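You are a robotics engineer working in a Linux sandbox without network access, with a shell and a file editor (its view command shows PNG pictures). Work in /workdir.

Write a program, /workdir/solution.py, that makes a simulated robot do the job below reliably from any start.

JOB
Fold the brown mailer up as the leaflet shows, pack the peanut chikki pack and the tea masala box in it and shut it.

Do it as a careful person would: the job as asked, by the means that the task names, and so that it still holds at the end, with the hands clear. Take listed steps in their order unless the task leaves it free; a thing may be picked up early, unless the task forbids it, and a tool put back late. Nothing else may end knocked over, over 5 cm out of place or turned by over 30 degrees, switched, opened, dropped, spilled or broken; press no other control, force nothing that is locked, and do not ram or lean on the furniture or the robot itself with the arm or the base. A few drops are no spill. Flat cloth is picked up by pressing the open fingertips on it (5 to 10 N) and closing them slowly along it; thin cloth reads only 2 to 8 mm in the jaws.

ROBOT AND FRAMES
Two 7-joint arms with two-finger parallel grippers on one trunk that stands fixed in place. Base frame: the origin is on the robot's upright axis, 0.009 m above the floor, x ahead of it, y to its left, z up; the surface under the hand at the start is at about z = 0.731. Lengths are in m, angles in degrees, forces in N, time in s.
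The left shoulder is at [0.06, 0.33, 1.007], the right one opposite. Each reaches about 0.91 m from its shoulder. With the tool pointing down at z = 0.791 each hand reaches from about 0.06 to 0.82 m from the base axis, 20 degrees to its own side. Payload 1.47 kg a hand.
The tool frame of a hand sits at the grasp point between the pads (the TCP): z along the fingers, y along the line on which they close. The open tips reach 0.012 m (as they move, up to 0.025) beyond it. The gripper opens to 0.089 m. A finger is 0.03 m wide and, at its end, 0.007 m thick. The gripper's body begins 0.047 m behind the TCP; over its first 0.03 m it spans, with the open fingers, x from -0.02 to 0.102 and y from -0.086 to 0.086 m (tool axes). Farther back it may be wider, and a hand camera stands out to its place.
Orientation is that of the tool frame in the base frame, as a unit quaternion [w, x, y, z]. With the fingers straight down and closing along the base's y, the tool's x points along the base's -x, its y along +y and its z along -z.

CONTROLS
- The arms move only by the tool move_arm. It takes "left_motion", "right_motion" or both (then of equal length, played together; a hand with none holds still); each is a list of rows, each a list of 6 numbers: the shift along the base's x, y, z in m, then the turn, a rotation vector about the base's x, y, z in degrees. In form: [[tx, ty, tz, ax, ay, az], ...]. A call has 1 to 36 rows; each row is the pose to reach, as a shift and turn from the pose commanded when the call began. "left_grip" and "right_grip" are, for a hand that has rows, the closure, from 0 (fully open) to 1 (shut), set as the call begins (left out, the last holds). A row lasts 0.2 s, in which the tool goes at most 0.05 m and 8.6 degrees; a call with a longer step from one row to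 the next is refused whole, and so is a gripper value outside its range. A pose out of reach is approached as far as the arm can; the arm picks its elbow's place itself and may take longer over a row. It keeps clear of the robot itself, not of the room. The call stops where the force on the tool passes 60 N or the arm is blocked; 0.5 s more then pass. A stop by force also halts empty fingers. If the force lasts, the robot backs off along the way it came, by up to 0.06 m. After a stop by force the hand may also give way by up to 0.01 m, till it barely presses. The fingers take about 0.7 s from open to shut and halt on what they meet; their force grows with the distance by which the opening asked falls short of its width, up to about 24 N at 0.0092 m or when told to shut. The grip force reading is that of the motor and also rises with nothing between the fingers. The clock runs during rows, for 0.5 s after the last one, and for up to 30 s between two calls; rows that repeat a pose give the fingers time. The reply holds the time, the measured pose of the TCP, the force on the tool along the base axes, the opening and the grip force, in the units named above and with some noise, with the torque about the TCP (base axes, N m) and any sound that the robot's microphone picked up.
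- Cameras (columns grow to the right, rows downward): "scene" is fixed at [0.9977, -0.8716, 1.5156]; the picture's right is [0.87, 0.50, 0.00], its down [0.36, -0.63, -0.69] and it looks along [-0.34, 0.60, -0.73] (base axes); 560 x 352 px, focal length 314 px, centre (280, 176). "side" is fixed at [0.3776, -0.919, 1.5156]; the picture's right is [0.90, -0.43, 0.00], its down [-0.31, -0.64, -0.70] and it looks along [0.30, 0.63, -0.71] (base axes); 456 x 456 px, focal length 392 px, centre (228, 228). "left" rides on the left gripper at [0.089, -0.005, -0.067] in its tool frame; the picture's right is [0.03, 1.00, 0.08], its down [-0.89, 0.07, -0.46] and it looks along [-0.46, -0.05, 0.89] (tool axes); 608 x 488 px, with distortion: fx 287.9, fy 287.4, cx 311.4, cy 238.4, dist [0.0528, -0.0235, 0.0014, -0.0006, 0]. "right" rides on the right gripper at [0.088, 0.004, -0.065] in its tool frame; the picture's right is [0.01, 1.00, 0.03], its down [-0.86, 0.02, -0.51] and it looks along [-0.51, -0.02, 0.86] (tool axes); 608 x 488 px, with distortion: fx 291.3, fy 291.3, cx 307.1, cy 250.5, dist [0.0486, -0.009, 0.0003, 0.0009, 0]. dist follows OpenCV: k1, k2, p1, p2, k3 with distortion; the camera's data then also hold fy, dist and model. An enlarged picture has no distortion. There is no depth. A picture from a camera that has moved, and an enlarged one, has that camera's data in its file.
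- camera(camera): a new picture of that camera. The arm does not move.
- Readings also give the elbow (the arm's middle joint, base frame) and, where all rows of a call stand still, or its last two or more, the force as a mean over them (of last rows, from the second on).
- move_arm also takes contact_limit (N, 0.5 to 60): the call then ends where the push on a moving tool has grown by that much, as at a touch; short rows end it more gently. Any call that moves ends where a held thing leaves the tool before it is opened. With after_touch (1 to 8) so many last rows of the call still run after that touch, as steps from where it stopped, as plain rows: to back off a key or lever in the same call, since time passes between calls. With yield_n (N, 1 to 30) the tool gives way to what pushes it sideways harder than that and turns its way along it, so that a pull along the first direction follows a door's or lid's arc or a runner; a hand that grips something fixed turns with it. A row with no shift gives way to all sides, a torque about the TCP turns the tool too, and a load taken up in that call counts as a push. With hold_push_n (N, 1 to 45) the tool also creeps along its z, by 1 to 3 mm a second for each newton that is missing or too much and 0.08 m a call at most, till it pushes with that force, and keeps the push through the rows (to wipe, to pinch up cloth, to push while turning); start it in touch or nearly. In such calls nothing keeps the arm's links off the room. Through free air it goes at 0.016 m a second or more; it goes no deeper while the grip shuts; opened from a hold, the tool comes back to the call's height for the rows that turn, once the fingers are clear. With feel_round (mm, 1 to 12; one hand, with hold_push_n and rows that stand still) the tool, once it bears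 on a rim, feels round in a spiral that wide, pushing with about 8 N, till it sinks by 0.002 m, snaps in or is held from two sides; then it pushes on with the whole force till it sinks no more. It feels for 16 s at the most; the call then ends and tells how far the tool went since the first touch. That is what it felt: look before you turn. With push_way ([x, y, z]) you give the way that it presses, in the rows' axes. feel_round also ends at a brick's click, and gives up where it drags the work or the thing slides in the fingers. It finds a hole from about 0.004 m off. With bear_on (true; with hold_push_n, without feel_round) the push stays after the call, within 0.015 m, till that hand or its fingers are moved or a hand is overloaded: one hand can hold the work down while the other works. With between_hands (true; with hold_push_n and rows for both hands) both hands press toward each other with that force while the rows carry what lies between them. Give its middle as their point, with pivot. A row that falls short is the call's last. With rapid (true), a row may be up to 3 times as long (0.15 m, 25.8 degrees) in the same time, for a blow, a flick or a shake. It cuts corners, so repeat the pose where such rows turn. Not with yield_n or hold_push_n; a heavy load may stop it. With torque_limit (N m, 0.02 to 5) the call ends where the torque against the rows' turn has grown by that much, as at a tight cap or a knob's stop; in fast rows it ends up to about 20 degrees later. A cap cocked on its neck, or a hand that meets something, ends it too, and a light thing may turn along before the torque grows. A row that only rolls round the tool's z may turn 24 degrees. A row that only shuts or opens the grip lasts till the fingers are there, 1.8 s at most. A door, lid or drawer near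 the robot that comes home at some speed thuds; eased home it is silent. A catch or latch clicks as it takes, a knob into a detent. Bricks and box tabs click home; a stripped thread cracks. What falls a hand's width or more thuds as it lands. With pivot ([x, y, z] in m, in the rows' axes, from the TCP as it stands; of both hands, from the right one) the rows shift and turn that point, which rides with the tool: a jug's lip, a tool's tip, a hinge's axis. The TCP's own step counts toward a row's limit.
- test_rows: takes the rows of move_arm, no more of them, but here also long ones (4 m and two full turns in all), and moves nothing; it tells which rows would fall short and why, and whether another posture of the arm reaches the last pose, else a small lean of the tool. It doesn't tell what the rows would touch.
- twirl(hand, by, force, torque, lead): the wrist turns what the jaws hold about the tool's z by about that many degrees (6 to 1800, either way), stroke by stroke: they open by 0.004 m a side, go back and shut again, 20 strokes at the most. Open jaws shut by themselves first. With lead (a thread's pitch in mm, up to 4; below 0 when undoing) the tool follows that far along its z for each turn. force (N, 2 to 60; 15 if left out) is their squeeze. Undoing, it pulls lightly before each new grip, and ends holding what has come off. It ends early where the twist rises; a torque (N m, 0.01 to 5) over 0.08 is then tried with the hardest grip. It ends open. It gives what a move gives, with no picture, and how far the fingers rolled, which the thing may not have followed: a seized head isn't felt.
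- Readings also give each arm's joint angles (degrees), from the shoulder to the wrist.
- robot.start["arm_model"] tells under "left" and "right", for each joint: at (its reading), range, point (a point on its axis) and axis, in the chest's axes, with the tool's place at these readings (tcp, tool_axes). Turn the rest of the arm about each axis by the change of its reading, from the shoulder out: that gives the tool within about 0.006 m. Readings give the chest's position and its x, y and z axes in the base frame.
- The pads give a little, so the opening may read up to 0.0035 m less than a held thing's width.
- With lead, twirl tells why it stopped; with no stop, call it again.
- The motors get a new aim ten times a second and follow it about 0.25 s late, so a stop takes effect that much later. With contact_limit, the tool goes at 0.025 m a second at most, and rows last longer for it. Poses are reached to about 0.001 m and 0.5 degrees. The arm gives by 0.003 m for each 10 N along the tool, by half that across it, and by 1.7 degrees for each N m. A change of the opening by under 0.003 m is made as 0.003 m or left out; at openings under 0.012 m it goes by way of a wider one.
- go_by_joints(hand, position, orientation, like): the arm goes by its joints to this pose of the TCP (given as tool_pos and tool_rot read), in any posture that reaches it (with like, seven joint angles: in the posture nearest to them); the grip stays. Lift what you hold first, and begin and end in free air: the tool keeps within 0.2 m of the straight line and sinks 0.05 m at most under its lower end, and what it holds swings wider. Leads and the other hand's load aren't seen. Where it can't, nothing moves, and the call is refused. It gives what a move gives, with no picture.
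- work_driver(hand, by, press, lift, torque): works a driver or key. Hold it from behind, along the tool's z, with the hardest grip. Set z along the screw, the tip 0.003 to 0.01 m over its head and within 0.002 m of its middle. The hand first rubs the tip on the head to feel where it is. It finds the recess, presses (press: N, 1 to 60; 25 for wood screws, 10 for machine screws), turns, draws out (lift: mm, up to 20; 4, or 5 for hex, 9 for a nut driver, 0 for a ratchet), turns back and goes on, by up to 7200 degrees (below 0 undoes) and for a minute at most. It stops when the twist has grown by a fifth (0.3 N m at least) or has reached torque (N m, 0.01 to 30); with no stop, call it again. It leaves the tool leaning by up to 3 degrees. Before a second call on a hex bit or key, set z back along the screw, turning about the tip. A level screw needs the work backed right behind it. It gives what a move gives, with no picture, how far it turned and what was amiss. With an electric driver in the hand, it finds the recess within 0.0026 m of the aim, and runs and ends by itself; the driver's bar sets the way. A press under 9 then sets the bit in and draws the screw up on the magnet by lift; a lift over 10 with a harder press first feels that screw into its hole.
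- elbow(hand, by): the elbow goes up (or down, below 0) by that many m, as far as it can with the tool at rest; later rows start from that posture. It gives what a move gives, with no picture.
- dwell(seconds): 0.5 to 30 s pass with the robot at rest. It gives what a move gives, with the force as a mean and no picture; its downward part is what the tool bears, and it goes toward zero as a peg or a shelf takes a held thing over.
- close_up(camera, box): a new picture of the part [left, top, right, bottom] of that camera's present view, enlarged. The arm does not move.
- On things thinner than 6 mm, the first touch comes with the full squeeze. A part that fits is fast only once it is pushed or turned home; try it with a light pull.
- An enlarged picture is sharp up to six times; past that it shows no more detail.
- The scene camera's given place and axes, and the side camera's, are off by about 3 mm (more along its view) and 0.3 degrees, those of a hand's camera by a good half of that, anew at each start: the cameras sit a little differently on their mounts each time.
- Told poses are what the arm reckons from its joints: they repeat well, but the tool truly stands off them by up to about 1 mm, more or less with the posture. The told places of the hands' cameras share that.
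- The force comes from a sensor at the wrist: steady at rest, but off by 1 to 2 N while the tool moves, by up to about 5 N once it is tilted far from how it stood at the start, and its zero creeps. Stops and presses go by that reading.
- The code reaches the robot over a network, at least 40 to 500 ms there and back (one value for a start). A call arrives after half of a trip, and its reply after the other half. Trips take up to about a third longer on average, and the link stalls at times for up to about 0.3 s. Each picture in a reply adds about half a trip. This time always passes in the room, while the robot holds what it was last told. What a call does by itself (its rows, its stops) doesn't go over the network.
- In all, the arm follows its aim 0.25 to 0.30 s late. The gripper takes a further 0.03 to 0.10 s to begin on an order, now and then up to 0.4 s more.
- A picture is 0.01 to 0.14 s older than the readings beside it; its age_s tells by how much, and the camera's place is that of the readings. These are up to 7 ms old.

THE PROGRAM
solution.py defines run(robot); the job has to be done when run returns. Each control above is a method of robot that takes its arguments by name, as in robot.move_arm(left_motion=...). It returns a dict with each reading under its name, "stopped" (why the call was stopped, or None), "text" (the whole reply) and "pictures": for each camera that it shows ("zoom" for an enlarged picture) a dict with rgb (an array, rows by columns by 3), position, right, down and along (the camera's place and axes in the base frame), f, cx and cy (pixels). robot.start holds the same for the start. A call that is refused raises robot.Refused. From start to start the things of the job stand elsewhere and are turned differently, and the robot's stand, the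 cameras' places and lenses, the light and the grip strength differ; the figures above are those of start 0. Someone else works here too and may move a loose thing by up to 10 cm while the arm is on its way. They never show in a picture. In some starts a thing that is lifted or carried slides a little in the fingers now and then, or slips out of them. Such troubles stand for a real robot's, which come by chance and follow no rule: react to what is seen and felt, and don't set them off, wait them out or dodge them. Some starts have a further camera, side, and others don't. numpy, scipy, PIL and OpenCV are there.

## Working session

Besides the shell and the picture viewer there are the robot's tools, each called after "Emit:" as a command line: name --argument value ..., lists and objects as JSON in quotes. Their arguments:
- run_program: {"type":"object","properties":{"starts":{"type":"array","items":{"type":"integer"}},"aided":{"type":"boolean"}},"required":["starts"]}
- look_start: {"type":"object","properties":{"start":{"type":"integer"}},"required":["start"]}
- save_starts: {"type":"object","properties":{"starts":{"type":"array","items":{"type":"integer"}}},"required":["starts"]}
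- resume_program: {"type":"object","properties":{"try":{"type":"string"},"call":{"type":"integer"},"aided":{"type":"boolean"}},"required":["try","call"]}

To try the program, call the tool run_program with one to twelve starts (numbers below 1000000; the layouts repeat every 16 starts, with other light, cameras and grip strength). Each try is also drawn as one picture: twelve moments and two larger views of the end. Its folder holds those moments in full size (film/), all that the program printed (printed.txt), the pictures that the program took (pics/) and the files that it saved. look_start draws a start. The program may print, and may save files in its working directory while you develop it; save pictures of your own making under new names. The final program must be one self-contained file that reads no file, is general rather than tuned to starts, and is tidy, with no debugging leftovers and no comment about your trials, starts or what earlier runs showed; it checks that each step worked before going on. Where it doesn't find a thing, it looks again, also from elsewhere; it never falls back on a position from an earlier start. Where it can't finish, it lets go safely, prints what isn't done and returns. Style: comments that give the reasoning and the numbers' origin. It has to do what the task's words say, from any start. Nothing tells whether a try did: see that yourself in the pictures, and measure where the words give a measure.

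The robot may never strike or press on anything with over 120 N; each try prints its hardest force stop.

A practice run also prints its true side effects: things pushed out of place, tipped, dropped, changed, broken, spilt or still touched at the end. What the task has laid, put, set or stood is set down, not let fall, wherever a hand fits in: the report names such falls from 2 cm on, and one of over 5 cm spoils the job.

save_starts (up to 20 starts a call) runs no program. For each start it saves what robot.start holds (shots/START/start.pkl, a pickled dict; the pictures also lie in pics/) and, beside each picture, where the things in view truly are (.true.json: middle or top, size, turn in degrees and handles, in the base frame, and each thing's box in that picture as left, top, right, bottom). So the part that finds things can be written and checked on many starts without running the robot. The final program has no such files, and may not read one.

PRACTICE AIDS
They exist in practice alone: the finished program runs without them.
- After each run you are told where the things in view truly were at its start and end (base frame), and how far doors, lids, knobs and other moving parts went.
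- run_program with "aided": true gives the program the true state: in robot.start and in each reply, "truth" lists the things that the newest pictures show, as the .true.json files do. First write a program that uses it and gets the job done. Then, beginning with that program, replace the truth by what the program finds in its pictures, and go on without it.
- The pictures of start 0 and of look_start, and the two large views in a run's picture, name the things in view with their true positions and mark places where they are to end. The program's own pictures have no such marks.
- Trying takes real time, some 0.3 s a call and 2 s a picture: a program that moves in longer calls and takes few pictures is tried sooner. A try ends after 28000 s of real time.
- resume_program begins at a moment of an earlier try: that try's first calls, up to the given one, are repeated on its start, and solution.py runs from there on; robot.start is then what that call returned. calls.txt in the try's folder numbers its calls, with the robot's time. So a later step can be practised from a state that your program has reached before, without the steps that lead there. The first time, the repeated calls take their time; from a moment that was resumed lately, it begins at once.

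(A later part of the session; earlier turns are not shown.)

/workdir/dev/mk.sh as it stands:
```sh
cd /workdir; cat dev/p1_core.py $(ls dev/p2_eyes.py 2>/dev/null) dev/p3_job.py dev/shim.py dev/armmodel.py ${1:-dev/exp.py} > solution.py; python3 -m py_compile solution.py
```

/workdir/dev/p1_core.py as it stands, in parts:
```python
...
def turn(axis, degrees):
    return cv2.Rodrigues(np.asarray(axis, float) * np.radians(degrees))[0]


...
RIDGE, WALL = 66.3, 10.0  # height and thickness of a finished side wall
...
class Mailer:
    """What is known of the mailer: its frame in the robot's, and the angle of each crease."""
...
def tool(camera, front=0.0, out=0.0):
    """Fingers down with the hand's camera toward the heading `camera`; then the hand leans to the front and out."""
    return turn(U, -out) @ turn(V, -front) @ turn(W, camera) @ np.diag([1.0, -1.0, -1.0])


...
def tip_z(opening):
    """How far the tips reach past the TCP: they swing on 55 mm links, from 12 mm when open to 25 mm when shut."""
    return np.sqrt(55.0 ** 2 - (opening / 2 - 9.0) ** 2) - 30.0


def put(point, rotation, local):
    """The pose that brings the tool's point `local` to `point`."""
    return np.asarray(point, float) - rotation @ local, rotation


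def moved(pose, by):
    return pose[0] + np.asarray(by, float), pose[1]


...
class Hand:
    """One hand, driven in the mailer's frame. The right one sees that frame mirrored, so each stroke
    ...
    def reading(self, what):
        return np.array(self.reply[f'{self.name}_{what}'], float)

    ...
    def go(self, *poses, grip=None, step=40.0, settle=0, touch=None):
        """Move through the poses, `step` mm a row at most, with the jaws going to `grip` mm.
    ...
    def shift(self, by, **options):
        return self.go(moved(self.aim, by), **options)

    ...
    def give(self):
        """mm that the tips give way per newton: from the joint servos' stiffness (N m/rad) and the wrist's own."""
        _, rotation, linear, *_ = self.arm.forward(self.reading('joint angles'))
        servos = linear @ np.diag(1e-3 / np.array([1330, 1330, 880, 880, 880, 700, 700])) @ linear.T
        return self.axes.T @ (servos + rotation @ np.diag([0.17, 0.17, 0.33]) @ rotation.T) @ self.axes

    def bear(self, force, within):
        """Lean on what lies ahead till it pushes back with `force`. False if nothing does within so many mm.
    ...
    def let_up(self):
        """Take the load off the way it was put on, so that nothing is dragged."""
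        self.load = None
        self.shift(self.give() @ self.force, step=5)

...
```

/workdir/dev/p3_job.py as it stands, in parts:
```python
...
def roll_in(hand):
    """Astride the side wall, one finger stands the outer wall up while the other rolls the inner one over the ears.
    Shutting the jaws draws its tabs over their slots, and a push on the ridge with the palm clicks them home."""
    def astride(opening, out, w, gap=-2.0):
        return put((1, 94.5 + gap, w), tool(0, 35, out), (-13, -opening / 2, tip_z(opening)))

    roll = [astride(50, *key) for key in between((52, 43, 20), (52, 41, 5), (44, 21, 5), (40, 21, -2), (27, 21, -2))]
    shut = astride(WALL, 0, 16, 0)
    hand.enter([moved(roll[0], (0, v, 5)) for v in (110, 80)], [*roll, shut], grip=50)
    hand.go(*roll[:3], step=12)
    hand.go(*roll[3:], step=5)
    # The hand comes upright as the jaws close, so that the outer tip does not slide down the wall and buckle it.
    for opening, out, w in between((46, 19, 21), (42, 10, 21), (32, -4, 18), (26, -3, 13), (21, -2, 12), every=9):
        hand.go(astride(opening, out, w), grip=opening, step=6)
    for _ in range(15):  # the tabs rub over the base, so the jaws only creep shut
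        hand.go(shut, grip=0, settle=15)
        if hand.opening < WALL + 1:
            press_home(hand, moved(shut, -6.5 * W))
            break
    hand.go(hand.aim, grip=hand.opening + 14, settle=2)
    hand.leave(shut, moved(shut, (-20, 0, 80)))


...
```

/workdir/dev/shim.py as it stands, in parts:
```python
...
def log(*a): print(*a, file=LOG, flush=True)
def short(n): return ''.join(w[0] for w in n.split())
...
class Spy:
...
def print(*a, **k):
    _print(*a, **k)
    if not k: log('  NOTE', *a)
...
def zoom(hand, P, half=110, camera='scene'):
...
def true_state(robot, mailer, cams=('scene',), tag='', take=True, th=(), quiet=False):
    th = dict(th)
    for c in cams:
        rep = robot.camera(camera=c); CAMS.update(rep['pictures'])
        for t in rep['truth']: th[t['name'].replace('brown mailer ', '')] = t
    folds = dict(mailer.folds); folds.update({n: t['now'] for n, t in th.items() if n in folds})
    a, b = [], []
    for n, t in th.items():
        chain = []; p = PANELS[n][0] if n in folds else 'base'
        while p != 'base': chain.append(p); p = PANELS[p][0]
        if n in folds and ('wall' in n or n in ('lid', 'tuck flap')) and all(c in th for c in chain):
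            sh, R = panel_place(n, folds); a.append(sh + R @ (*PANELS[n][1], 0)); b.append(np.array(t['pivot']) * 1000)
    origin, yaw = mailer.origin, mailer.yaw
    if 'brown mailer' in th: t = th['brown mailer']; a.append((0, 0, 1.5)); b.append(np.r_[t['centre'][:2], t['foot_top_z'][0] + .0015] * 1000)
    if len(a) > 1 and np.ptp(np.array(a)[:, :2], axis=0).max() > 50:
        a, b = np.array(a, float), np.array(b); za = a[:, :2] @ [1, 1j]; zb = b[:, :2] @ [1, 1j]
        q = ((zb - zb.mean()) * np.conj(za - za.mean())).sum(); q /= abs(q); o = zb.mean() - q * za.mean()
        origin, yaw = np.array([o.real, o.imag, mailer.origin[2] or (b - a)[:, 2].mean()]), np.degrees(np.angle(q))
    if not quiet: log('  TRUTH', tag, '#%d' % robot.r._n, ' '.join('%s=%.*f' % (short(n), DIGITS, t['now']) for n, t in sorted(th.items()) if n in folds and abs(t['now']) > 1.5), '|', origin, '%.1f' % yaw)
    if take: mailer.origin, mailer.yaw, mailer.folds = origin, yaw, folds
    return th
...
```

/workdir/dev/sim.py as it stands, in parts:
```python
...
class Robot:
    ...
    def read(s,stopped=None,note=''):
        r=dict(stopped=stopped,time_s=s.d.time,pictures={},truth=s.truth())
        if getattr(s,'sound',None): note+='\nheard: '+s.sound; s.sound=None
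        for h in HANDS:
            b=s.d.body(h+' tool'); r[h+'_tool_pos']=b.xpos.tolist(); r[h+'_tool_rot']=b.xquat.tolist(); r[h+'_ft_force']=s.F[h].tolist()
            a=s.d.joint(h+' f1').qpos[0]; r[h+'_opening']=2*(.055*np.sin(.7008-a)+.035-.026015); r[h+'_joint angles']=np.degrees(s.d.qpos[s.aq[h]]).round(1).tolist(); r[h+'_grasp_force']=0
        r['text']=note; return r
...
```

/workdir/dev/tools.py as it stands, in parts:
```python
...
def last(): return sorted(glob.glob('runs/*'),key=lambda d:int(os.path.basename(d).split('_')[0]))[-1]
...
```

```bash
cd /workdir && for d in runs/039_* runs/04[0-8]_*; do if grep -q "press_home" $d/log.txt 2>/dev/null; then echo == $d; awk '/press_home/{if(!p){print prev}; p=1; print; n++; next} {p=0; prev=$0} n>13{exit}' $d/log.txt | sed -e 's/press_home//; s/<roll_in//; s/roll_in<lock_wall/SHUT/; s/BEAR//; s/  */ /g' | cut -c1-110; fi; done | head -150
```

```text
== runs/039_start1
#441 SHUT l [-2.1 89.4 45.7] F [ 1.2 -2.3 2. ] o9.2 
#442 l [-2.4 89.3 45.4] [ 0. 0. 15.] F [-0.3 0.5 13.9] True o9.2 
#443 l [-2.6 89.4 45. ] [ 0. 0. 26.] F [ 0. -1. 24.5] True o9.2 
#445 l [-0.8 89. 45.5] F [0.2 0.1 0.9] o10.4 
#446 l [-2.9 89.1 37. ] F [-0.2 -0.1 41.6] o11.6 ['heard: click, click'] 
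#513 SHUT r [-1.7 89.5 47.7] F [-1.9 0.6 5.7] o9.2 
#514 r [-1.8 89.6 47.3] [ 0. 0. 15.] F [-2.3 0.3 13.8] True o9.2 
#515 r [-1.8 89.9 46.8] [ 0. 0. 26.] F [ 4.2 0.8 23.5] True o9.7 
#517 r [-1.7 90.1 46.3] F [-0.5 -1.7 -0.4] o10.4 
#518 r [-2.7 90.2 36.7] F [ 2.9 -1.5 27.6] o10.4 ['heard: click, click'] 
== runs/039_start18
#410 SHUT r [-2. 89.2 43.6] F [ 2.4 -2.6 -0.2] o9.6 
#411 r [-1.8 89.2 43.2] [ 0. 0. 15.] F [-0.1 0.7 12.7] True o9.3 
#412 r [-2.3 89.5 42.9] [ 0. 0. 26.] F [-2.8 0.4 23.1] True o9.3 
#414 r [-3.7 88.4 42.3] F [-0.3 -0.7 0.3] o10.2 
#415 r [-4.1 88.1 36.6] F [ 0.2 -3.4 30.6] o11.2 ['heard: click, click'] 
#483 SHUT l [-1.3 90.1 46.3] F [0.7 0.8 3.8] o9.3 
#484 l [-1.2 90.1 46.1] [ 0. 0. 15.] F [-0.5 0.8 13.6] True o9.3 
#485 l [-1.3 90.2 45.7] [ 0. 0. 26.] F [-1.2 0.7 24.6] True o9.3 
#487 l [-1.7 91.3 45.3] F [ 1.8 -2. -0.3] o10.9 
#488 l [-3.6 90.7 35.3] F [-1.2 -0.4 28.4] o10.2 ['heard: click, click'] 
== runs/039_start20
#330 SHUT l [-2.4 89.8 44.1] F [-0.2 0.5 0.1] o9.4 
#332 l [-3. 90.3 40.8] [ 0. 0. 15.] F [ 0.5 -0.4 13. ] True o9.4 
#333 l [-2.9 90.3 40.6] [ 0. 0. 26.] F [-1.3 -0.2 24.7] True o9.4 
#335 l [-3.5 90.2 39.9] F [-0.7 -1.6 2.7] o10.5 
#336 l [-3.5 90.3 37.9] F [-1.1 -5.1 35.6] o10.5 
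#336 l [-3.5 90.3 37.9] [ 0. 0. 38.] F [-1.1 -5.1 35.6] True o10.5 
#337 l [-3.6 90.2 37.6] [ 0. 0. 48.] F [-0.3 -0.1 47.5] True o10.9 
#353 SHUT l [-1.8 89.6 43.4] F [ 0. -2.8 -1.3] o9.4 
#355 l [-2.7 88.8 40.8] [ 0. 0. 15.] F [-0.1 -0.6 13. ] True o9.4 
#356 l [-2.6 88.8 40.7] [ 0. 0. 26.] F [-1.4 -0.4 25.9] True o9.4 
#358 l [-3.6 86.7 40.1] F [0.7 2.2 0.9] o9.7 
#359 l [-3.7 87.5 37.6] F [-0.3 -3.3 33.3] o9.7 ['heard: click, click'] 
#422 SHUT r [-2.2 89.2 47.1] F [2.9 0.8 3.6] o9.4 
#423 r [-2.2 89.2 47.1] [ 0. 0. 15.] F [-1.3 0.7 15.2] True o9.4 
#424 bear r [-2.4 89.2 45.9] F [-1.4 0.2 22.6] o9.7 ['heard: click, click'] 
#425 r [-2.4 89.2 45.8] [ 0. 0. 26.] F [-1.5 -0.4 25.2] True o9.7 
#427 r [-3.7 89.6 44. ] F [ 0.7 -2.7 -0.4] o10.1 
#428 r [-4.9 89.2 36.8] F [-0.7 -2.6 28.8] o9.7 
== runs/039_start6
#354 SHUT r [-2.6 89.3 43.6] F [ 1.9 -2.8 -1.3] o9.2 
#357 r [-2.4 89.9 41.5] [ 0. 0. 15.] F [ 1.6 0.4 15. ] True o9.2 
#358 r [-2.4 89.9 40.9] [ 0. 0. 26.] F [ 0. -1.1 23.6] True o9.2 
#360 r [-1.1 89.3 41.1] F [0.3 2.3 0.9] o9.5 
#361 r [-1.1 89.7 39.7] F [ 1.1 0.6 34.9] o9.5 
#361 r [-1.1 89.7 39.7] [ 0. 0. 38.] F [ 1.1 0.6 34.9] True o9.5 
#362 r [-1.2 89.8 39.2] [ 0. 0. 48.] F [ 1.1 -0.4 44.7] True o9.5 
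#379 SHUT r [-3.9 88.2 42.2] F [-0.6 -2.8 -3.4] o9.2 
#381 r [-3.9 88.3 40.7] [ 0. 0. 15.] F [ 2.1 -1.3 14.3] True o9.2 
#382 r [-3.9 88.3 40.6] [ 0. 0. 26.] F [-3.2 0.3 24.3] True o9.2 
#384 r [-5. 88.4 40.4] F [ 0.5 -0.4 4.1] o9.5 
#385 r [-4.7 88.5 38.9] F [-2.8 -3.3 33.5] o10.4 
#385 r [-4.7 88.5 38.9] [ 0. 0. 38.] F [-2.8 -3.3 33.5] True o10.4 
#386 bear r [-4.8 88.5 37.1] F [-2.5 -4.6 37.3] o10.1 ['heard: click, click'] 
#387 r [-4.6 88.7 37.1] [ 0. 0. 48.] F [-5.4 -4.9 43.5] True o9.5 
#451 SHUT l [-1.9 89.1 46. ] F [1.3 1.3 4.2] o9.2 
#452 l [-2. 89.2 45.7] [ 0. 0. 15.] F [-0.8 -0.7 13.3] True o9.2 
#453 l [-2.2 89.1 45.1] [ 0. 0. 26.] F [-1.9 -0.3 23.8] True o9.2 
#455 l [-2.7 89.5 45. ] F [ 0.1 -1.3 -0.1] o10.4 
#456 l [-3.7 88.6 37.3] F [-2.5 -2.3 30. ] o10.4 ['heard: click, click'] 
== runs/039_start7
#343 SHUT l [-2. 88.9 43.6] F [ 0.4 -0.1 -2. ] o9.1 
#345 l [-2.4 89.5 41.9] [ 0. 0. 15.] F [ 0. 0.4 15.2] True o9.1 
#346 l [-2.5 89.5 41.6] [ 0. 0. 26.] F [-2. 0.3 24.2] True o9.1 
#348 l [-4.6 89.6 40.7] F [ 1.4 -2.2 0.4] o10.3 
#349 l [-4.2 89.5 39.3] F [-0. 0.7 38.9] o11.3 
#349 l [-4.2 89.5 39.3] [ 0. 0. 38.] F [-0. 0.7 38.9] True o11.3 
#350 l [-2.6 89. 39.6] [ 0. 0. 48.] F [-7.2 3.3 47.8] True o11.3 
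#366 SHUT l [-2.5 89.2 42.9] F [-0.8 -1.8 -2.5] o9.1 
#368 l [-3.2 88.6 41. ] [ 0. 0. 15.] F [-1. 0. 16.9] True o9.1 
#369 l [-3.3 88.6 40.7] [ 0. 0. 26.] F [ 0.3 -0.4 26.3] True o9.1 
#371 l [-4.3 86.8 41.5] F [ 0.1 0.8 -0.2] o11.5 
#372 l [-3.1 87.4 38.1] F [ 0.3 -4.1 35.2] o9.6 ['heard: click, click'] 
#441 SHUT r [-1.7 88.9 46. ] F [-3.2 0.1 4.6] o9.1 
#443 r [-2.2 89. 45.6] [ 0. 0. 15.] F [ 1.8 -0.2 13.5] True o9.1 
#444 r [-2.3 89.1 45.1] [ 0. 0. 26.] F [-1.2 -0.1 24.1] True o9.6 
#446 r [-2.5 89.8 44.2] F [-0.7 -1. 0.4] o10.3 
#447 r [-3.4 89.6 36.6] F [ 0.3 -2.1 28.8] o10.3 ['heard: click, click'] 
== runs/041_start106
#311 SHUT r [-3. 86.9 46.2] F [0. 2.9 4.5] o9.2 
#312 r [-3.1 87.8 46. ] [ 0. 0. 15.] F [-1. 0.4 13.8] True o9.2 
#313 r [-3. 87.9 45.5] [ 0. 0. 26.] F [-0.4 2.2 24.5] True o9.2 
#315 r [-4.3 89.2 44.7] F [ 0.2 -1.6 -0.7] o9.6 
#316 r [-5.7 88.8 36.8] F [-0.9 1.7 31.4] o10.0 ['heard: click, click'] 
#379 SHUT l [-1.7 89.9 45.8] F [2.1 0.8 3. ] o9.2 
#380 l [-1.7 90. 45.6] [ 0. 0. 15.] F [ 0.2 -0.2 13.9] True o9.2 
#381 bear l [-2. 90.2 44.4] F [-2.9 0.8 23.4] o9.6 ['heard: click, click'] 
#381 l [-2. 90.2 44.4] [ 0. 0. 26.] F [-2.9 0.8 23.4] True o9.6 
#383 l [-3.5 90.5 45.4] F [ 0.5 -3. 0.3] o9.6 
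#384 l [-4.4 90.2 37. ] F [ 3. -3.5 29. ] o9.6 
== runs/041_start107
#337 SHUT l [-3. 89.3 42.2] F [ 0.9 -1.4 0.9] o9.1 
#339 l [-3.3 89.6 40.6] [ 0. 0. 15.] F [ 0.7 1.7 15.2] True o9.1 
#340 l [-3.2 89.6 40.3] [ 0. 0. 26.] F [-0.7 -0.5 23.1] True o9.1 
#342 l [-3. 88.9 40.6] F [-0.1 -0.1 1.7] o10.4 
#343 l [-3.2 88.9 37.8] F [ 1.1 -2.6 30.7] o10.9 ['heard: click, click'] 
#408 SHUT r [-2.4 89.8 41.9] F [-3.7 0.4 -4.6] o9.1 
#410 r [-2.4 90. 40.4] [ 0. 0. 15.] F [ 1.3 0.6 15. ] True o9.1 
#411 r [-2.4 90.1 40.1] [ 0. 0. 26.] F [-0.4 -1.1 23.3] True o9.1 
#413 r [-2.9 90.3 39.8] F [ 1.1 -0.8 -0.3] o10.4 
#414 r [-3. 89.9 36.8] F [ 0.5 -0.8 29.7] o10.9 ['heard: click, click'] 
== runs/041_start108
#360 SHUT r [-2.6 90.1 42.9] F [-0.4 -0.7 -2.5] o9.6 
#362 r [-2.9 89.4 39.7] [ 0. 0. 15.] F [-0.5 -0.8 14. ] True o9.3 
#363 r [-3.1 89.6 39.1] [ 0. 0. 26.] F [ 3.4 1.6 23.5] True o9.6 
#364 let_up r [-1.7 89.9 38.8] F [-1.3 -1.2 0.9] o9.6 ['heard: click, click'] 
#365 r [-2.1 90.1 38.7] F [-0. -1.3 2.8] o10.4 
#366 r [-2.4 89.9 37. ] F [ 4.6 -3.6 28.1] o10.4 
#429 SHUT l [-2.6 90.5 43.4] F [ 1.9 1.9 -0.9] o9.3 
#430 l [-2.5 90.5 43.2] [ 0. 0. 15.] F [-3.4 1. 12.8] True o9.3 
#431 l [-2.7 90.5 42.7] [ 0. 0. 26.] F [-0.7 -0. 24.1] True o9.3 
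#433 l [-3. 91.2 41.7] F [-0.4 -2.5 -0.9] o10.7 
#434 l [-3.3 91. 36.5] F [ 0.2 -1.4 27.7] o10.4 ['heard: click, click'] 
== runs/041_start29
#315 SHUT r [-2. 90. 43.4] F [2.7 1.4 0. ] o9.2 
#317 r [-2. 90. 42.4] [ 0. 0. 15.] F [-1. -0.5 13.2] True o9.2 
#318 r [-2. 90. 42.2] [ 0. 0. 26.] F [-0.1 0.5 24.5] True o9.2 
#320 r [-2.3 91.1 41.9] F [-0.3 -1.5 -0.3] o10.9 
#321 r [-1.8 90.8 39. ] F [ 1. 0.6 31.4] o10.4 
#322 r [-1.8 90.7 38.9] [ 0. 0. 38.] F [-1.2 0.5 35.7] True o10.4 
#323 r [-1.7 90.6 38.8] [ 0. 0. 48.] F [-0.5 -0.3 43.6] True o10.4 
#387 SHUT l [-2. 90.4 46.9] F [-0.1 2.2 4.7] o9.5 
#388 l [-2.2 90.5 46.6] [ 0. 0. 15.] F [-0.5 0.7 13.5] True o9.5 
#389 l [-2.4 90.6 46.3] [ 0. 0. 26.] F [-0.8 0.7 23.2] True o9.5 
#391 l [-3. 91.1 45.1] F [ 0. -1.8 -1.1] o10.9 
#392 l [-3.7 90.8 35.6] F [-0.1 -0.5 26.1] o10.4 ['heard: click, click'] 
== runs/041_start96
#316 SHUT r [-2.1 89.7 44. ] F [ 0.2 -0.1 -0.5] o9.2 
#317 r [-2.4 90.1 43.4] [ 0. 0. 15.] F [-0.8 0.2 13. ] True o9.2 
#318 r [-2.5 90.2 42.9] [ 0. 0. 26.] F [-1.4 0.5 26.6] True o9.6 
#320 r [-2.8 89.1 45.1] F [0.4 0.7 0.1] o10.4 
#321 r [-3.1 88. 37.1] F [-9.4 5.1 41.5] o12.9 ['heard: click, click'] 
#382 SHUT l [-1.5 90.3 46.9] F [2.6 2.7 5.7] o9.2 
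#383 l [-1.5 90.5 46.5] [ 0. 0. 15.] F [-4.4 -0.2 13.6] True o9.2 
#384 l [-1.8 90.5 45.9] [ 0. 0. 26.] F [ 1.2 -0.1 23.4] True o9.2 
#386 l [-1.4 90.8 46. ] F [ 0.7 -0.9 0.9] o10.4 
#387 l [-3.5 90.4 36.7] F [ 0.4 -0.4 28.5] o10.4 ['heard: click, click'] 
== runs/048_start115
#357 SHUT r [-2.2 89.9 43.5] F [ 0.9 -1.2 0.1] o9.2 
#358 r [-2.3 89.8 43.2] [ 0. 0. 15.] F [-1.5 0.5 15. ] True o9.2 
#359 r [-2.3 89.8 43. ] [ 0. 0. 26.] F [-0.9 -0.5 23.4] True o9.2 
#361 r [-3.9 88.1 43.6] F [0.4 2. 0.7] o10.5 
#362 r [-5.1 88.8 36.7] F [ 2.7 -7.7 38.5] o10.5 ['heard: click, click'] 
#425 SHUT l [-2.6 88.3 46.3] F [ 2.5 -2.5 2. ] o9.2 
#426 l [-2.7 88.3 46.1] [ 0. 0. 15.] F [-5.7 -0.5 15.4] True o9.2 
#427 l [-2.9 88.5 45.5] [ 0. 0. 26.] F [-0.6 -0.2 24.3] True o9.7 
#429 l [-3.9 87.9 46. ] F [ 0.2 -0.6 0.4] o10.5 
#430 l [-4.1 88.2 36.5] F [ 1.5 -4.9 28. ] o10.5 ['heard: click, click'] 
```

```bash
cd /workdir && sed -n 338,344p runs/048_start126/calls.txt | cut -c1-150; for d in runs/039_* runs/04[1-8]_*; do grep -A6 "BEAR holding_ears" $d/log.txt 2>/dev/null | grep SEEN | head -1 | sed "s|^|$d|" | cut -c1-140; done
cat > dev/exp6.py <<'EOF'
def run(robot):
    global DIGITS; DIGITS = 1
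    robot = Spy(robot); robot.verbose = 2
    mailer = Mailer(); hands = Hand(robot, mailer, 'left'), Hand(robot, mailer, 'right'); hands[0].other, hands[1].other = hands[::-1]
    mailer.origin[:] = 571.1, -1.7, 741; mailer.yaw = -3.7
    hand = hands[1]; hand.zero = hand.reading('ft_force') - hand.axes @ (-2.1, -1.5, -0.7)
    def T(tag):
        th = true_state(robot, mailer, tag=tag, take=False)
        log('     z', {short(n): round(t['pivot'][2] * 1000, 1) for n, t in th.items() if 'pivot' in t and 'wall' in n}, th['brown mailer'].get('foot_top_z'), th['brown mailer'].get('tilt'))
    home = moved(put((1, 94.5, 16), tool(0, 35, 0), (-13, -5, tip_z(10))), -6.5 * W)
    T('shut'); log(robot.last['truth'])
    hand.bear(15 * W, within=8); T('15')
    hand.bear(26 * W, within=8); T('26')
    hand.let_up(); T('let up')
    hand.go(hand.aim, grip=WALL, settle=5); T('loose')
    hand.go(moved(home, -32 * hand.give() @ W), step=12, settle=3); T('32')
    zoom(hand, (0, 86, 20), 60, 'left'); zoom(hand, (0, 86, 30), 70, 'right')
    hand.bear(48 * W, within=6); T('48')
    hand.let_up()
EOF
sh dev/mk.sh dev/exp6.py
```

```text
338 736.4 s move_arm
339 737.8 s move_arm
340 741.7 s move_arm
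341 743.3 s move_arm
342 744.6 s move_arm
343 746.0 s move_arm
344 748.1 s move_arm
runs/039_start1  SEEN #426 bw=86 fw=82 lbe=92 lfe=93 liw=14 llw=2 low=55 lwt=32 rbe=94(+4) rfe=91 rlw=2 | [575.6 -15.3 741.6] -0.6 err [0.4 
runs/039_start18  SEEN #391 bw=87 fw=82 lbe=91 lfe=92 rbe=92 rfe=92 riw=13 rlw=2 row=56 rwt=32 | [550.4  92.2 751.4] -6.1 err [-0.2 -1.1  1.
runs/039_start20  SEEN #317 bw=92 fw=85 lbe=92 lfe=93 liw=17 low=55 lwt=28 rbe=91 rfe=89 | [593.9 -54.9 731.6] -0.8 err [ 0.1 -0.4  0.2] 0.1
runs/039_start29  SEEN #306 bw=90 fw=91 lbe=92 lfe=94(+3) rbe=93 rfe=92(-3) riw=18 row=45 rwt=31 | [583.3 -57.4 738.4] 1.2 err [1.1 1.6 1. ]
runs/039_start6  SEEN #338 bw=89 fw=82 lbe=91 lfe=91 rbe=92 rfe=92 riw=15 row=54 rwt=33 | [574.    5.  731.7] -4.2 err [0.9 1.  0.2] -0.0 
runs/039_start7  SEEN #331 bw=91 fw=85 lbe=92 lfe=92 liw=12 llw=2 low=45 lwt=34 rbe=92 rfe=91 | [586.8 -47.9 745.4] -10.5 err [ 0.1 -1.6 -0.
runs/041_start106  SEEN #298 bw=91 fw=91(+5) lbe=92 lfe=95(+5) rbe=92 rfe=93 riw=13 row=55 rwt=27 | [577.4   5.1 740.9] -4.5 err [-1.6 -0.3 
runs/041_start107  SEEN #322 bw=86 fw=83 lbe=92 lfe=93 liw=16 llw=2 low=55 lwt=31 rbe=93(+3) rfe=92 rlw=2 | [568.5   4.3 736.9] -1.6 err [ 0
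runs/041_start108  SEEN #347 bw=92 fw=91 lbe=93(+4) lfe=93(+3) llw=2 rbe=92 rfe=92 riw=14 row=55 rwt=33 | [575.1 -11.3 736.3] -0.8 err [ 0.2
runs/041_start29  SEEN #303 bw=92 fw=84 lbe=92(+3) lfe=94(+4) llw=2 rbe=93 rfe=92(-3) riw=17 row=45 rwt=31 | [580.6 -57.8 738.6] 1.8 err [0.
runs/041_start96  SEEN #304 bw=86 fw=83 lbe=93(+3) lfe=93 llw=2 rbe=92 rfe=92(-3) riw=18 rlw=2 row=56 rwt=29 | [570.6 -18.8 731.2] -2.6 err 
runs/048_start115  SEEN #344 bw=92 fw=91 lbe=92 lfe=93(+3) llw=2 rbe=92 rfe=92(-3) riw=19 row=55 rwt=28 | [583.9   6.9 745.7] -0.8 err [ 0.5
runs/048_start117  SEEN #322 bw=88 fw=91 lbe=92 lfe=93 liw=17 low=56 lwt=31 rbe=92 rfe=92 rlw=2 | [598.6  -7.7 748.8] -0.4 err [-0.5  0.3 -0
runs/048_start120  SEEN #326 bw=92 fw=91(+5) lbe=92(+3) lfe=94(+4) rbe=92 rfe=93 riw=17 row=56 rwt=21 | [591.8 -25.  735.5] -0.5 err [-0.2  
runs/048_start121  SEEN #324 bw=92 fw=91 lbe=92 lfe=92 liw=14 low=55 lwt=34 rbe=93(+3) rfe=91 | [564.8 -22.4 746.5] 1.4 err [ 0.   0.6 -0. ]
runs/048_start126  SEEN #326 bw=87 fw=81 lbe=94(+3) lfe=93 rbe=92 rfe=92 riw=13 rlw=2 row=56 rwt=32 | [571.1  -1.7 741. ] -3.7 err [-0.7 -1.
runs/048_start127  SEEN #307 bw=92 fw=85 lbe=92 lfe=92 liw=21 low=53 lwt=29 rbe=93(+3) rfe=92(+3) | [586.2  27.9 748.8] -18.7 err [ 1.4 -3.4
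```

Emit:
resume_program --try "048_start126" --call 340 --aided true

```text
start 126: the program ran to its end; ended at 756 s after 19 calls; force stops 0; side effects: parcel left front ear is still touched; parcel left back ear is still touched; parcel right side is still touched; parcel right roll is still touched; parcel right inner is still touched; picture: runs/049_start126/film.png
truly, at the start (base frame, m): brown mailer middle [0.576, 0.008, 0.743], turned -89.0 degrees; peanut chikki pack middle [0.544, 0.288, 0.75], turned -70.0 degrees; brown mailer inside top [0.58, 0.008, 0.745], turned -89.0 degrees; tea masala box middle [0.619, -0.283, 0.751], turned -91.0 degrees; brown mailer left front ear middle [0.49, 0.12, 0.743], turned to -0.0 degrees (shut 90.0, open 0.0); brown mailer left inner wall middle [0.572, 0.202, 0.743], turned to 0.0 degrees (shut 90.0, open 0.0); brown mailer left wall top middle [0.572, 0.168, 0.743], turned to 0.0 degrees (shut 90.0, open 0.0); brown mailer left outer wall middle [0.573, 0.133, 0.743], turned to -0.0 degrees (shut 90.0, open 0.0); brown mailer front wall middle [0.491, 0.006, 0.743], turned to -0.0 degrees (shut 90.0, open 0.0); brown mailer left back ear middle [0.658, 0.124, 0.743], turned to 0.0 degrees (shut 90.0, open 0.0)
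truly, at the end (base frame, m): brown mailer middle [0.571, -0.001, 0.743], turned -94.0 degrees; peanut chikki pack middle [0.659, 0.28, 0.75], turned -71.0 degrees; brown mailer inside top [0.575, -0.001, 0.745], turned -94.0 degrees; tea masala box middle [0.653, -0.299, 0.751], turned -91.0 degrees; brown mailer right inner wall middle [0.565, -0.087, 0.778], turned to 109.2 degrees (shut 90.0, open 0.0); brown mailer right outer wall middle [0.565, -0.094, 0.775], turned to 89.9 degrees (shut 90.0, open 0.0); brown mailer left front ear middle [0.546, 0.091, 0.775], turned to 90.1 degrees (shut 90.0, open 0.0); brown mailer right wall top middle [0.565, -0.09, 0.807], turned to 70.9 degrees (shut 90.0, open 0.0); brown mailer right front ear middle [0.533, -0.088, 0.775], turned to 89.5 degrees (shut 90.0, open 0.0); brown mailer right back ear middle [0.594, -0.093, 0.773], turned to 89.5 degrees (shut 90.0, open 0.0); brown mailer left back ear middle [0.607, 0.087, 0.773], turned to 90.0 degrees (shut 90.0, open 0.0); brown mailer left outer wall middle [0.58, 0.124, 0.744], turned to 0.4 degrees (shut 90.0, open 0.0); brown mailer left wall top middle [0.583, 0.159, 0.744], turned to -0.0 degrees (shut 90.0, open 0.0); brown mailer right lid wing middle [0.616, -0.109, 0.859], turned to 0.1 degrees (shut 90.0, open 0.0); brown mailer left lid wing middle [0.631, 0.101, 0.859], turned to 0.8 degrees (shut 90.0, open 0.0); brown mailer front wall middle [0.516, 0.003, 0.774], turned to 86.6 degrees (shut 90.0, open 0.0)
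truly, parts that move: brown mailer left front ear turns from 90 (shut) to 0 (open) degrees: -0 at the start, -0 to 157.9 on the way, 90.1 at the end; brown mailer left inner wall turns from 90 (shut) to 0 (open) degrees: 0 at the start, 0 to 0 on the way, -0 at the end; brown mailer left wall top turns from 90 (shut) to 0 (open) degrees: 0 at the start, 0 to 0 on the way, -0 at the end; brown mailer left outer wall turns from 90 (shut) to 0 (open) degrees: -0 at the start, -0 to 0.4 on the way, 0.4 at the end; brown mailer front wall turns from 90 (shut) to 0 (open) degrees: -0 at the start, -0 to 130.7 on the way, 86.6 at the end; brown mailer left back ear turns from 90 (shut) to 0 (open) degrees: 0 at the start, 0 to 155.9 on the way, 90 at the end; brown mailer right inner wall turns from 90 (shut) to 0 (open) degrees: 0 at the start, 0 to 112.9 on the way, 109.2 at the end; brown mailer right front ear turns from 90 (shut) to 0 (open) degrees: -0 at the start, -0 to 163.1 on the way, 89.5 at the end
```

```bash
cd /workdir && grep -v "^\[{" runs/049_start126/log.txt | cut -c1-230; ls runs/049_start126/pics | tail; grep "^\[{" runs/049_start126/log.txt | python3 -c "
import sys,ast
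for t in eval(sys.stdin.read()):
    if t['name'] in ('brown mailer','brown mailer right inner wall'): print(t)"
```

```text
  TRUTH shut #2 fw=86.0 lbe=89.8 lfe=89.9 rbe=89.6 rfe=89.6 riw=112.8 row=90.1 rwt=67.2 | [571.9  -1.2 741. ] -3.7
     z {'riw': 810.0, 'row': 744.0, 'rwt': 807.0, 'low': 743.0, 'lwt': 743.0, 'fw': 744.0} [0.742, 0.746] 0
#3  bear r [-3.5 89.8 41.8] F [1.3 0.1 9.6] o9.2  
#4  bear r [-3.6 89.9 41.7] F [-0.2  0.2 15.1] o9.2  
  TRUTH 15 #5 fw=86.1 lbe=89.7 lfe=89.9 rbe=89.6 rfe=89.6 riw=112.7 row=90.1 rwt=67.3 | [571.6  -1.1 741. ] -3.9
     z {'riw': 809.0, 'row': 743.0, 'rwt': 806.0, 'low': 743.0, 'lwt': 744.0, 'fw': 743.0} [0.742, 0.745] 0
#6  bear r [-3.7 89.9 41.4] F [-2.6  0.3 25.2] o9.2  
  TRUTH 26 #7 fw=86.2 lbe=89.7 lfe=89.8 rbe=89.6 rfe=89.6 riw=112.1 row=90.1 rwt=67.9 | [571.6  -1.1 741. ] -3.9
     z {'riw': 809.0, 'row': 743.0, 'rwt': 806.0, 'low': 743.0, 'lwt': 744.0, 'fw': 743.0} [0.742, 0.745] 0
#8  let_up r [-4.8 89.5 41.2] F [0.2 0.9 1. ] o9.2  
  TRUTH let up #9 fw=86.3 lbe=90.0 lfe=90.2 rbe=89.6 rfe=89.6 riw=112.1 row=90.1 rwt=67.9 | [571.1  -1.  741. ] -4.3
     z {'riw': 809.0, 'row': 743.0, 'rwt': 806.0, 'low': 743.0, 'lwt': 744.0, 'fw': 743.0} [0.742, 0.745] 0
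#10  run<<module> r [-5.3 89.3 40.7] F [-1.4  0.7 -0.5] o9.6  
  TRUTH loose #11 fw=86.4 lbe=90.1 lfe=90.3 rbe=89.6 rfe=89.6 riw=111.8 row=90.0 rwt=68.2 | [571.1  -1.  741. ] -4.3
     z {'riw': 809.0, 'row': 744.0, 'rwt': 807.0, 'low': 743.0, 'lwt': 744.0, 'fw': 743.0} [0.742, 0.745] 0
#12  run<<module> r [-4.8 89.4 39.4] F [-5.1  1.4 34.1] o9.6  
  TRUTH 32 #13 fw=86.5 lbe=89.9 lfe=90.1 rbe=89.5 rfe=89.5 riw=109.8 row=89.9 rwt=70.3 | [570.9  -0.9 741. ] -4.2
     z {'riw': 809.0, 'row': 743.0, 'rwt': 806.0, 'low': 743.0, 'lwt': 744.0, 'fw': 743.0} [0.742, 0.745] 0
#18  bear r [-4.7 89.4 39. ] F [-1.4  1.1 43.9] o9.6  
  TRUTH 48 #19 fw=86.6 lbe=89.9 lfe=90.0 rbe=89.5 rfe=89.5 riw=108.2 row=89.8 rwt=71.6 | [571.1  -0.9 741. ] -4.1
     z {'riw': 808.0, 'row': 743.0, 'rwt': 806.0, 'low': 743.0, 'lwt': 744.0, 'fw': 743.0} [0.742, 0.745] 0
#20  let_up r [-4.9 89.5 39.2] F [ 1.3 -0.5  4.3] o9.6  
402_left.json
402_left.png
403_zoom.json
403_zoom.png
404_right.json
404_right.png
405_zoom.json
405_zoom.png
407_scene.json
407_scene.png
{'name': 'brown mailer', 'centre': [0.572, -0.001, 0.744], 'size': [0.186, 0.108, 0.003], 'yaw': -94.0, 'tilt': 0, 'foot_top_z': [0.742, 0.746]}
{'name': 'brown mailer right inner wall', 'centre': [0.566, -0.088, 0.779], 'handles': [[0.566, -0.088, 0.755]], 'moves': 'turns', 'axis': [-1.0, 0.07, 0.0], 'pivot': [0.566, -0.088, 0.81], 'now': 112.8, 'shut_open': [90.0, 0.0]}
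```

```bash
cd /workdir && python3 -c "
from PIL import Image
a=Image.open('runs/049_start126/pics/403_zoom.png');b=Image.open('runs/049_start126/pics/405_zoom.png')
im=Image.new('RGB',(a.width+b.width,max(a.height,b.height)));im.paste(a,(0,0));im.paste(b,(a.width,0));im.save('dev/a.png');print(im.size)"
```

```text
(1216, 486)
```

View /workdir/dev/a.png

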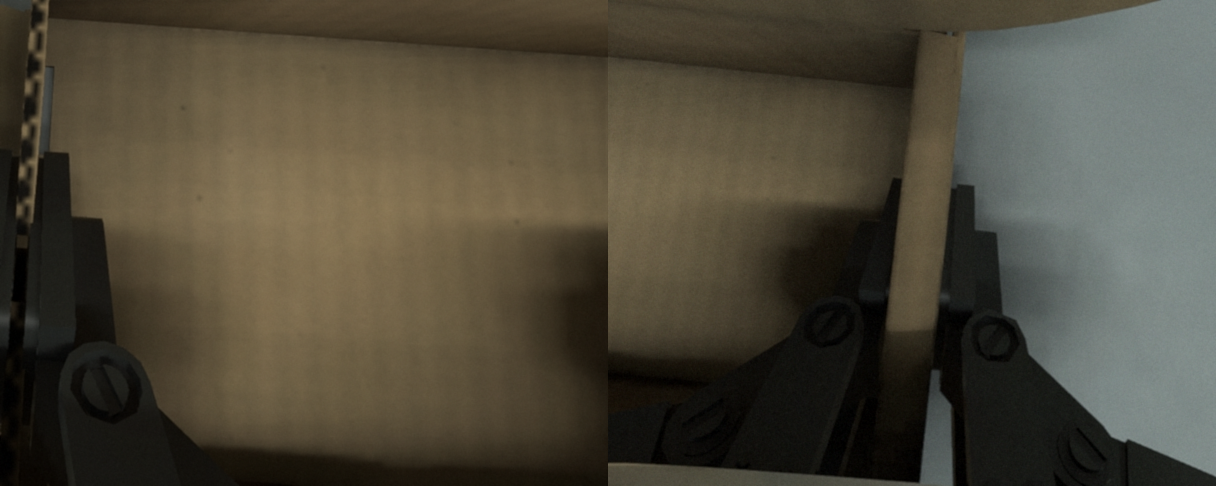

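```bash
cd /workdir && cat > dev/exp6.py <<'EOF'
CASES = {126: ((571.1, -1.7, 741), -3.7, 1, (-2.1, -1.5, -0.7))}
def run(robot):
    global DIGITS; DIGITS = 1
    robot = Spy(robot); robot.verbose = 2
    mailer = Mailer(); hands = Hand(robot, mailer, 'left'), Hand(robot, mailer, 'right'); hands[0].other, hands[1].other = hands[::-1]
    mailer.origin[:], mailer.yaw, h, F = CASES[CASE]
    hand = hands[h]; hand.zero = hand.reading('ft_force') - hand.axes @ F
    def T(tag): true_state(robot, mailer, tag=tag, take=False)
    hand.bear(30 * W, within=8); T('30')
    for k in range(3):
        position, rotation = hand.aim
        hand.go(*[(position, turn(V, a) @ rotation) for a in (-5, 3, 0)], settle=2); T('rock')
        hand.bear(30 * W, within=8)
    hand.go(hand.aim, grip=15, settle=4); T('eased')
    hand.let_up(); T('up')
CASE = 126
EOF
sh dev/mk.sh dev/exp6.py
```

```text
(no output)
```

Emit:
resume_program --try "048_start126" --call 340 --aided true

```text
start 126: the program ran to its end; ended at 756 s after 14 calls; force stops 0; side effects: parcel left front ear is still touched; parcel left back ear is still touched; parcel right roll is still touched; picture: runs/050_start126/film.png
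truly, at the start (base frame, m): brown mailer middle [0.576, 0.008, 0.743], turned -89.0 degrees; peanut chikki pack middle [0.544, 0.288, 0.75], turned -70.0 degrees; brown mailer inside top [0.58, 0.008, 0.745], turned -89.0 degrees; tea masala box middle [0.619, -0.283, 0.751], turned -91.0 degrees; brown mailer left front ear middle [0.49, 0.12, 0.743], turned to -0.0 degrees (shut 90.0, open 0.0); brown mailer left inner wall middle [0.572, 0.202, 0.743], turned to 0.0 degrees (shut 90.0, open 0.0); brown mailer left wall top middle [0.572, 0.168, 0.743], turned to 0.0 degrees (shut 90.0, open 0.0); brown mailer left outer wall middle [0.573, 0.133, 0.743], turned to -0.0 degrees (shut 90.0, open 0.0); brown mailer front wall middle [0.491, 0.006, 0.743], turned to -0.0 degrees (shut 90.0, open 0.0); brown mailer left back ear middle [0.658, 0.124, 0.743], turned to 0.0 degrees (shut 90.0, open 0.0)
truly, at the end (base frame, m): brown mailer middle [0.571, -0.002, 0.743], turned -94.0 degrees; peanut chikki pack middle [0.659, 0.28, 0.75], turned -71.0 degrees; brown mailer inside top [0.575, -0.002, 0.745], turned -94.0 degrees; tea masala box middle [0.653, -0.299, 0.751], turned -91.0 degrees; brown mailer right inner wall middle [0.565, -0.087, 0.778], turned to 106.8 degrees (shut 90.0, open 0.0); brown mailer right outer wall middle [0.565, -0.095, 0.775], turned to 89.8 degrees (shut 90.0, open 0.0); brown mailer left front ear middle [0.546, 0.09, 0.774], turned to 89.5 degrees (shut 90.0, open 0.0); brown mailer right wall top middle [0.565, -0.092, 0.808], turned to 70.3 degrees (shut 90.0, open 0.0); brown mailer left back ear middle [0.606, 0.086, 0.773], turned to 89.4 degrees (shut 90.0, open 0.0); brown mailer left outer wall middle [0.579, 0.123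, 0.744], turned to 0.4 degrees (shut 90.0, open 0.0); brown mailer left wall top middle [0.582, 0.158, 0.744], turned to -0.0 degrees (shut 90.0, open 0.0); brown mailer right lid wing middle [0.616, -0.11, 0.859], turned to 0.1 degrees (shut 90.0, open 0.0); brown mailer left lid wing middle [0.63, 0.1, 0.859], turned to 0.8 degrees (shut 90.0, open 0.0); brown mailer front wall middle [0.516, 0.002, 0.774], turned to 87.5 degrees (shut 90.0, open 0.0); brown mailer back wall middle [0.624, -0.005, 0.775], turned to 91.4 degrees (shut 90.0, open 0.0); brown mailer left inner wall middle [0.584, 0.192, 0.744], turned to -0.0 degrees (shut 90.0, open 0.0)
truly, parts that move: brown mailer left front ear turns from 90 (shut) to 0 (open) degrees: -0 at the start, -0 to 89.9 on the way, 89.5 at the end; brown mailer left inner wall turns from 90 (shut) to 0 (open) degrees: 0 at the start, 0 to 0 on the way, -0 at the end; brown mailer left wall top turns from 90 (shut) to 0 (open) degrees: 0 at the start, 0 to 0 on the way, -0 at the end; brown mailer left outer wall turns from 90 (shut) to 0 (open) degrees: -0 at the start, -0 to 0.4 on the way, 0.4 at the end; brown mailer front wall turns from 90 (shut) to 0 (open) degrees: -0 at the start, -0 to 87.5 on the way, 87.5 at the end; brown mailer left back ear turns from 90 (shut) to 0 (open) degrees: 0 at the start, 0 to 89.8 on the way, 89.4 at the end; brown mailer right inner wall turns from 90 (shut) to 0 (open) degrees: 112.7 at the start, 106.8 to 112.7 on the way, 106.8 at the end; brown mailer right outer wall turns from 90 (shut) to 0 (open) degrees: 90.1 at the start, 89.8 to 90.1 on the way, 89.8 at the end
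```

```bash
cd /workdir && cut -c1-200 runs/050_start126/log.txt; grep -n "roll_in\|press_home" runs/048_start117/log.txt | sed -n 8,24p | cut -c1-150
```

```text
#2  bear r [-3.4 89.9 41.7] F [ 0.7  0.  24.3] o9.2  
#3  bear r [-3.5 89.9 41.6] F [-1.2  0.5 27.9] o9.2  
  TRUTH 30 #4 bw=91.4 fw=86.2 lbe=89.7 lfe=89.8 riw=112.5 row=90.1 rwt=67.5 | [571.7  -1.1 741. ] -3.9
#5  run<<module> r [-3.4 89.6 41.1] F [-2.4  1.3 28. ] o9.2  
  TRUTH rock #6 bw=91.4 fw=86.3 lbe=89.7 lfe=89.8 riw=111.0 row=90.0 rwt=69.0 | [571.7  -1.1 741. ] -3.9
#7  run<<module> r [-3.4 90.1 40.6] F [ 1.  -0.1 27.4] o9.6  
  TRUTH rock #8 bw=91.4 fw=86.5 lbe=89.7 lfe=89.8 riw=110.6 row=90.0 rwt=69.5 | [571.5  -1.8 741. ] -3.8
#9  run<<module> r [-2.7 90.7 40.4] F [ 2.5  0.  25.9] o9.6  
  TRUTH rock #10 bw=91.4 fw=86.9 lbe=89.4 lfe=89.5 riw=110.3 row=90.0 rwt=69.7 | [571.8  -2.1 741. ] -3.5
#11  bear r [-3.2 90.6 40.2] F [ 1.3 -0.1 29.9] o9.6  
#12  run<<module> r [-3.4 91.1 40.8] F [-1.4 -0.5  0.4] o15.6  
  TRUTH eased #13 bw=91.4 fw=87.3 lbe=89.5 lfe=89.5 riw=108.2 row=89.8 rwt=68.9 | [571.   -1.9 741. ] -3.8
#14  let_up r [-3.5 90.7 39.5] F [ 5.2 -0.5 26.1] o15.2  
  TRUTH up #15 bw=91.4 fw=87.4 lbe=89.4 lfe=89.5 riw=106.8 row=89.8 rwt=70.2 | [571.   -1.9 741. ] -3.8
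131:#333  roll_in<lock_wall l [-1.5 81.9 42.1] F [0.5 1.6 3.7] o22.3  
132:#334  roll_in<lock_wall l [-2.4 89.  43.5] F [-0.1 -3.2 -0.8] o9.2  
133:#336 BEAR press_home l [-2.5 89.1 42. ] [ 0.  0. 15.] F [ 0.8 -0.2 15.1] True o9.2 
134:#338 BEAR press_home l [-2.2 89.2 41.4] [ 0.  0. 26.] F [ 0.9  0.3 27.1] True o9.2 
135:#340  press_home<roll_in l [-3.1 87.7 42.5] F [0.4 1.3 1.7] o11.5  
136:#341  press_home<roll_in l [-2.7 87.7 40.8] F [ 0.5 -5.6 37.7] o12.4  
137:#341 BEAR press_home l [-2.7 87.7 40.8] [ 0.  0. 38.] F [ 0.5 -5.6 37.7] True o12.4 
149:#357 BEAR press_home l [-0.1 93.4 39. ] [ 0.  0. 48.] F [-0.4  1.7  5.2] False o12.4 
150:#359  roll_in<lock_wall l [ 0.3 92.9 42.3] F [ 0.8 -1.  -0.9] o26.0  
151:#364  roll_in<lock_wall l [ -1.3 106.3  76.5] F [0.4 2.7 0.6] o50.4  
152:#365  roll_in<lock_wall l [-0.9 86.6 55.3] F [1.4 5.3 0.9] o50.8  
153:#366  roll_in<lock_wall l [-1.6 83.8 53.1] F [1.5 4.3 0.6] o46.7  
154:#367  roll_in<lock_wall l [-2.8 80.1 49.4] F [ 0.3  3.5 -0.5] o42.8  
155:#368  roll_in<lock_wall l [-2.2 78.4 48.3] F [0.6 3.8 1.3] o38.9  
157:#372  roll_in<lock_wall l [-0.9 78.2 44.7] F [0.4 3.1 2. ] o32.4  
158:#373  roll_in<lock_wall l [-0.4 80.8 42.4] F [0.3 2.9 3.6] o26.5  
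159:#374  roll_in<lock_wall l [-1.  82.6 41. ] F [0.5 1.5 3.6] o22.1  
```

```bash
cd /workdir && python3 - <<'EOF'
s=open('dev/exp6.py').read()
a=s.index("    hand.bear(30 * W, within=8); T('30')"); b=s.index("CASE = 126")
s=s[:a]+'''    hand.bear(10 * W, within=8); log(hand.reply['text'])
    hand.go(moved(hand.aim, 2.5 * V), grip=14, settle=4); T('eased')
    for side, down in ((0, 5), (-4, 5), (-4, 12), (-4, 20), (-4, 28), (-8, 28), (-4, 38), (-4, 48)):
        hand.shift(-hand.give() @ ((0, side, down) - hand.force), settle=3)
        hand.shift(-hand.give() @ ((0, side, down) - hand.force), settle=3); T(str((side, down)))
        if hand.clicks: break
    hand.let_up(); T('up')
'''+s[b:]
open('dev/exp6.py','w').write(s)
EOF
sed -i "s/ for n, t in sorted(th.items()) if n in folds and abs(t\['now'\]) > 1.5), '|'/ for n, t in sorted(th.items()) if n in folds and abs(t['now']) > 1.5 and not (DIGITS and 'ear' in n)), '|'/" dev/shim.py
sh dev/mk.sh dev/exp6.py
```

```text
(no output)
```

Emit:
resume_program --try "048_start126" --call 340 --aided true

```text
start 126: the program ran to its end; ended at 773 s after 30 calls; force stops 0; side effects: parcel left front ear is still touched; parcel left back ear is still touched; parcel right roll is still touched; parcel right inner is still touched; picture: runs/051_start126/film.png
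truly, at the start (base frame, m): brown mailer middle [0.576, 0.008, 0.743], turned -89.0 degrees; peanut chikki pack middle [0.544, 0.288, 0.75], turned -70.0 degrees; brown mailer inside top [0.58, 0.008, 0.745], turned -89.0 degrees; tea masala box middle [0.619, -0.283, 0.751], turned -91.0 degrees; brown mailer left front ear middle [0.49, 0.12, 0.743], turned to -0.0 degrees (shut 90.0, open 0.0); brown mailer left inner wall middle [0.572, 0.202, 0.743], turned to 0.0 degrees (shut 90.0, open 0.0); brown mailer left wall top middle [0.572, 0.168, 0.743], turned to 0.0 degrees (shut 90.0, open 0.0); brown mailer left outer wall middle [0.573, 0.133, 0.743], turned to -0.0 degrees (shut 90.0, open 0.0); brown mailer front wall middle [0.491, 0.006, 0.743], turned to -0.0 degrees (shut 90.0, open 0.0); brown mailer left back ear middle [0.658, 0.124, 0.743], turned to 0.0 degrees (shut 90.0, open 0.0)
truly, at the end (base frame, m): brown mailer middle [0.57, -0.001, 0.743], turned -95.0 degrees; peanut chikki pack middle [0.659, 0.28, 0.75], turned -71.0 degrees; brown mailer inside top [0.574, -0.001, 0.745], turned -95.0 degrees; tea masala box middle [0.653, -0.299, 0.751], turned -91.0 degrees; brown mailer right inner wall middle [0.564, -0.086, 0.778], turned to 107.4 degrees (shut 90.0, open 0.0); brown mailer right outer wall middle [0.563, -0.094, 0.775], turned to 89.8 degrees (shut 90.0, open 0.0); brown mailer left front ear middle [0.546, 0.091, 0.775], turned to 90.4 degrees (shut 90.0, open 0.0); brown mailer right wall top middle [0.563, -0.091, 0.808], turned to 69.6 degrees (shut 90.0, open 0.0); brown mailer left back ear middle [0.607, 0.087, 0.773], turned to 90.1 degrees (shut 90.0, open 0.0); brown mailer left outer wall middle [0.58, 0.124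, 0.744], turned to 0.4 degrees (shut 90.0, open 0.0); brown mailer left wall top middle [0.583, 0.159, 0.744], turned to -0.0 degrees (shut 90.0, open 0.0); brown mailer right lid wing middle [0.614, -0.11, 0.859], turned to 0.1 degrees (shut 90.0, open 0.0); brown mailer left lid wing middle [0.631, 0.1, 0.859], turned to 0.8 degrees (shut 90.0, open 0.0); brown mailer front wall middle [0.515, 0.004, 0.774], turned to 87.2 degrees (shut 90.0, open 0.0); brown mailer back wall middle [0.624, -0.005, 0.775], turned to 91.4 degrees (shut 90.0, open 0.0); brown mailer left inner wall middle [0.586, 0.193, 0.744], turned to -0.0 degrees (shut 90.0, open 0.0)
truly, parts that move: brown mailer left front ear turns from 90 (shut) to 0 (open) degrees: -0 at the start, -0 to 90.4 on the way, 90.4 at the end; brown mailer left inner wall turns from 90 (shut) to 0 (open) degrees: 0 at the start, 0 to 0 on the way, -0 at the end; brown mailer left wall top turns from 90 (shut) to 0 (open) degrees: 0 at the start, 0 to 0 on the way, -0 at the end; brown mailer left outer wall turns from 90 (shut) to 0 (open) degrees: -0 at the start, -0 to 0.4 on the way, 0.4 at the end; brown mailer front wall turns from 90 (shut) to 0 (open) degrees: -0 at the start, -0 to 87.2 on the way, 87.2 at the end; brown mailer left back ear turns from 90 (shut) to 0 (open) degrees: 0 at the start, 0 to 90.1 on the way, 90.1 at the end; brown mailer right inner wall turns from 90 (shut) to 0 (open) degrees: 112.7 at the start, 106.4 to 113 on the way, 107.4 at the end; brown mailer right outer wall turns from 90 (shut) to 0 (open) degrees: 90.1 at the start, 89.7 to 90.1 on the way, 89.8 at the end
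```

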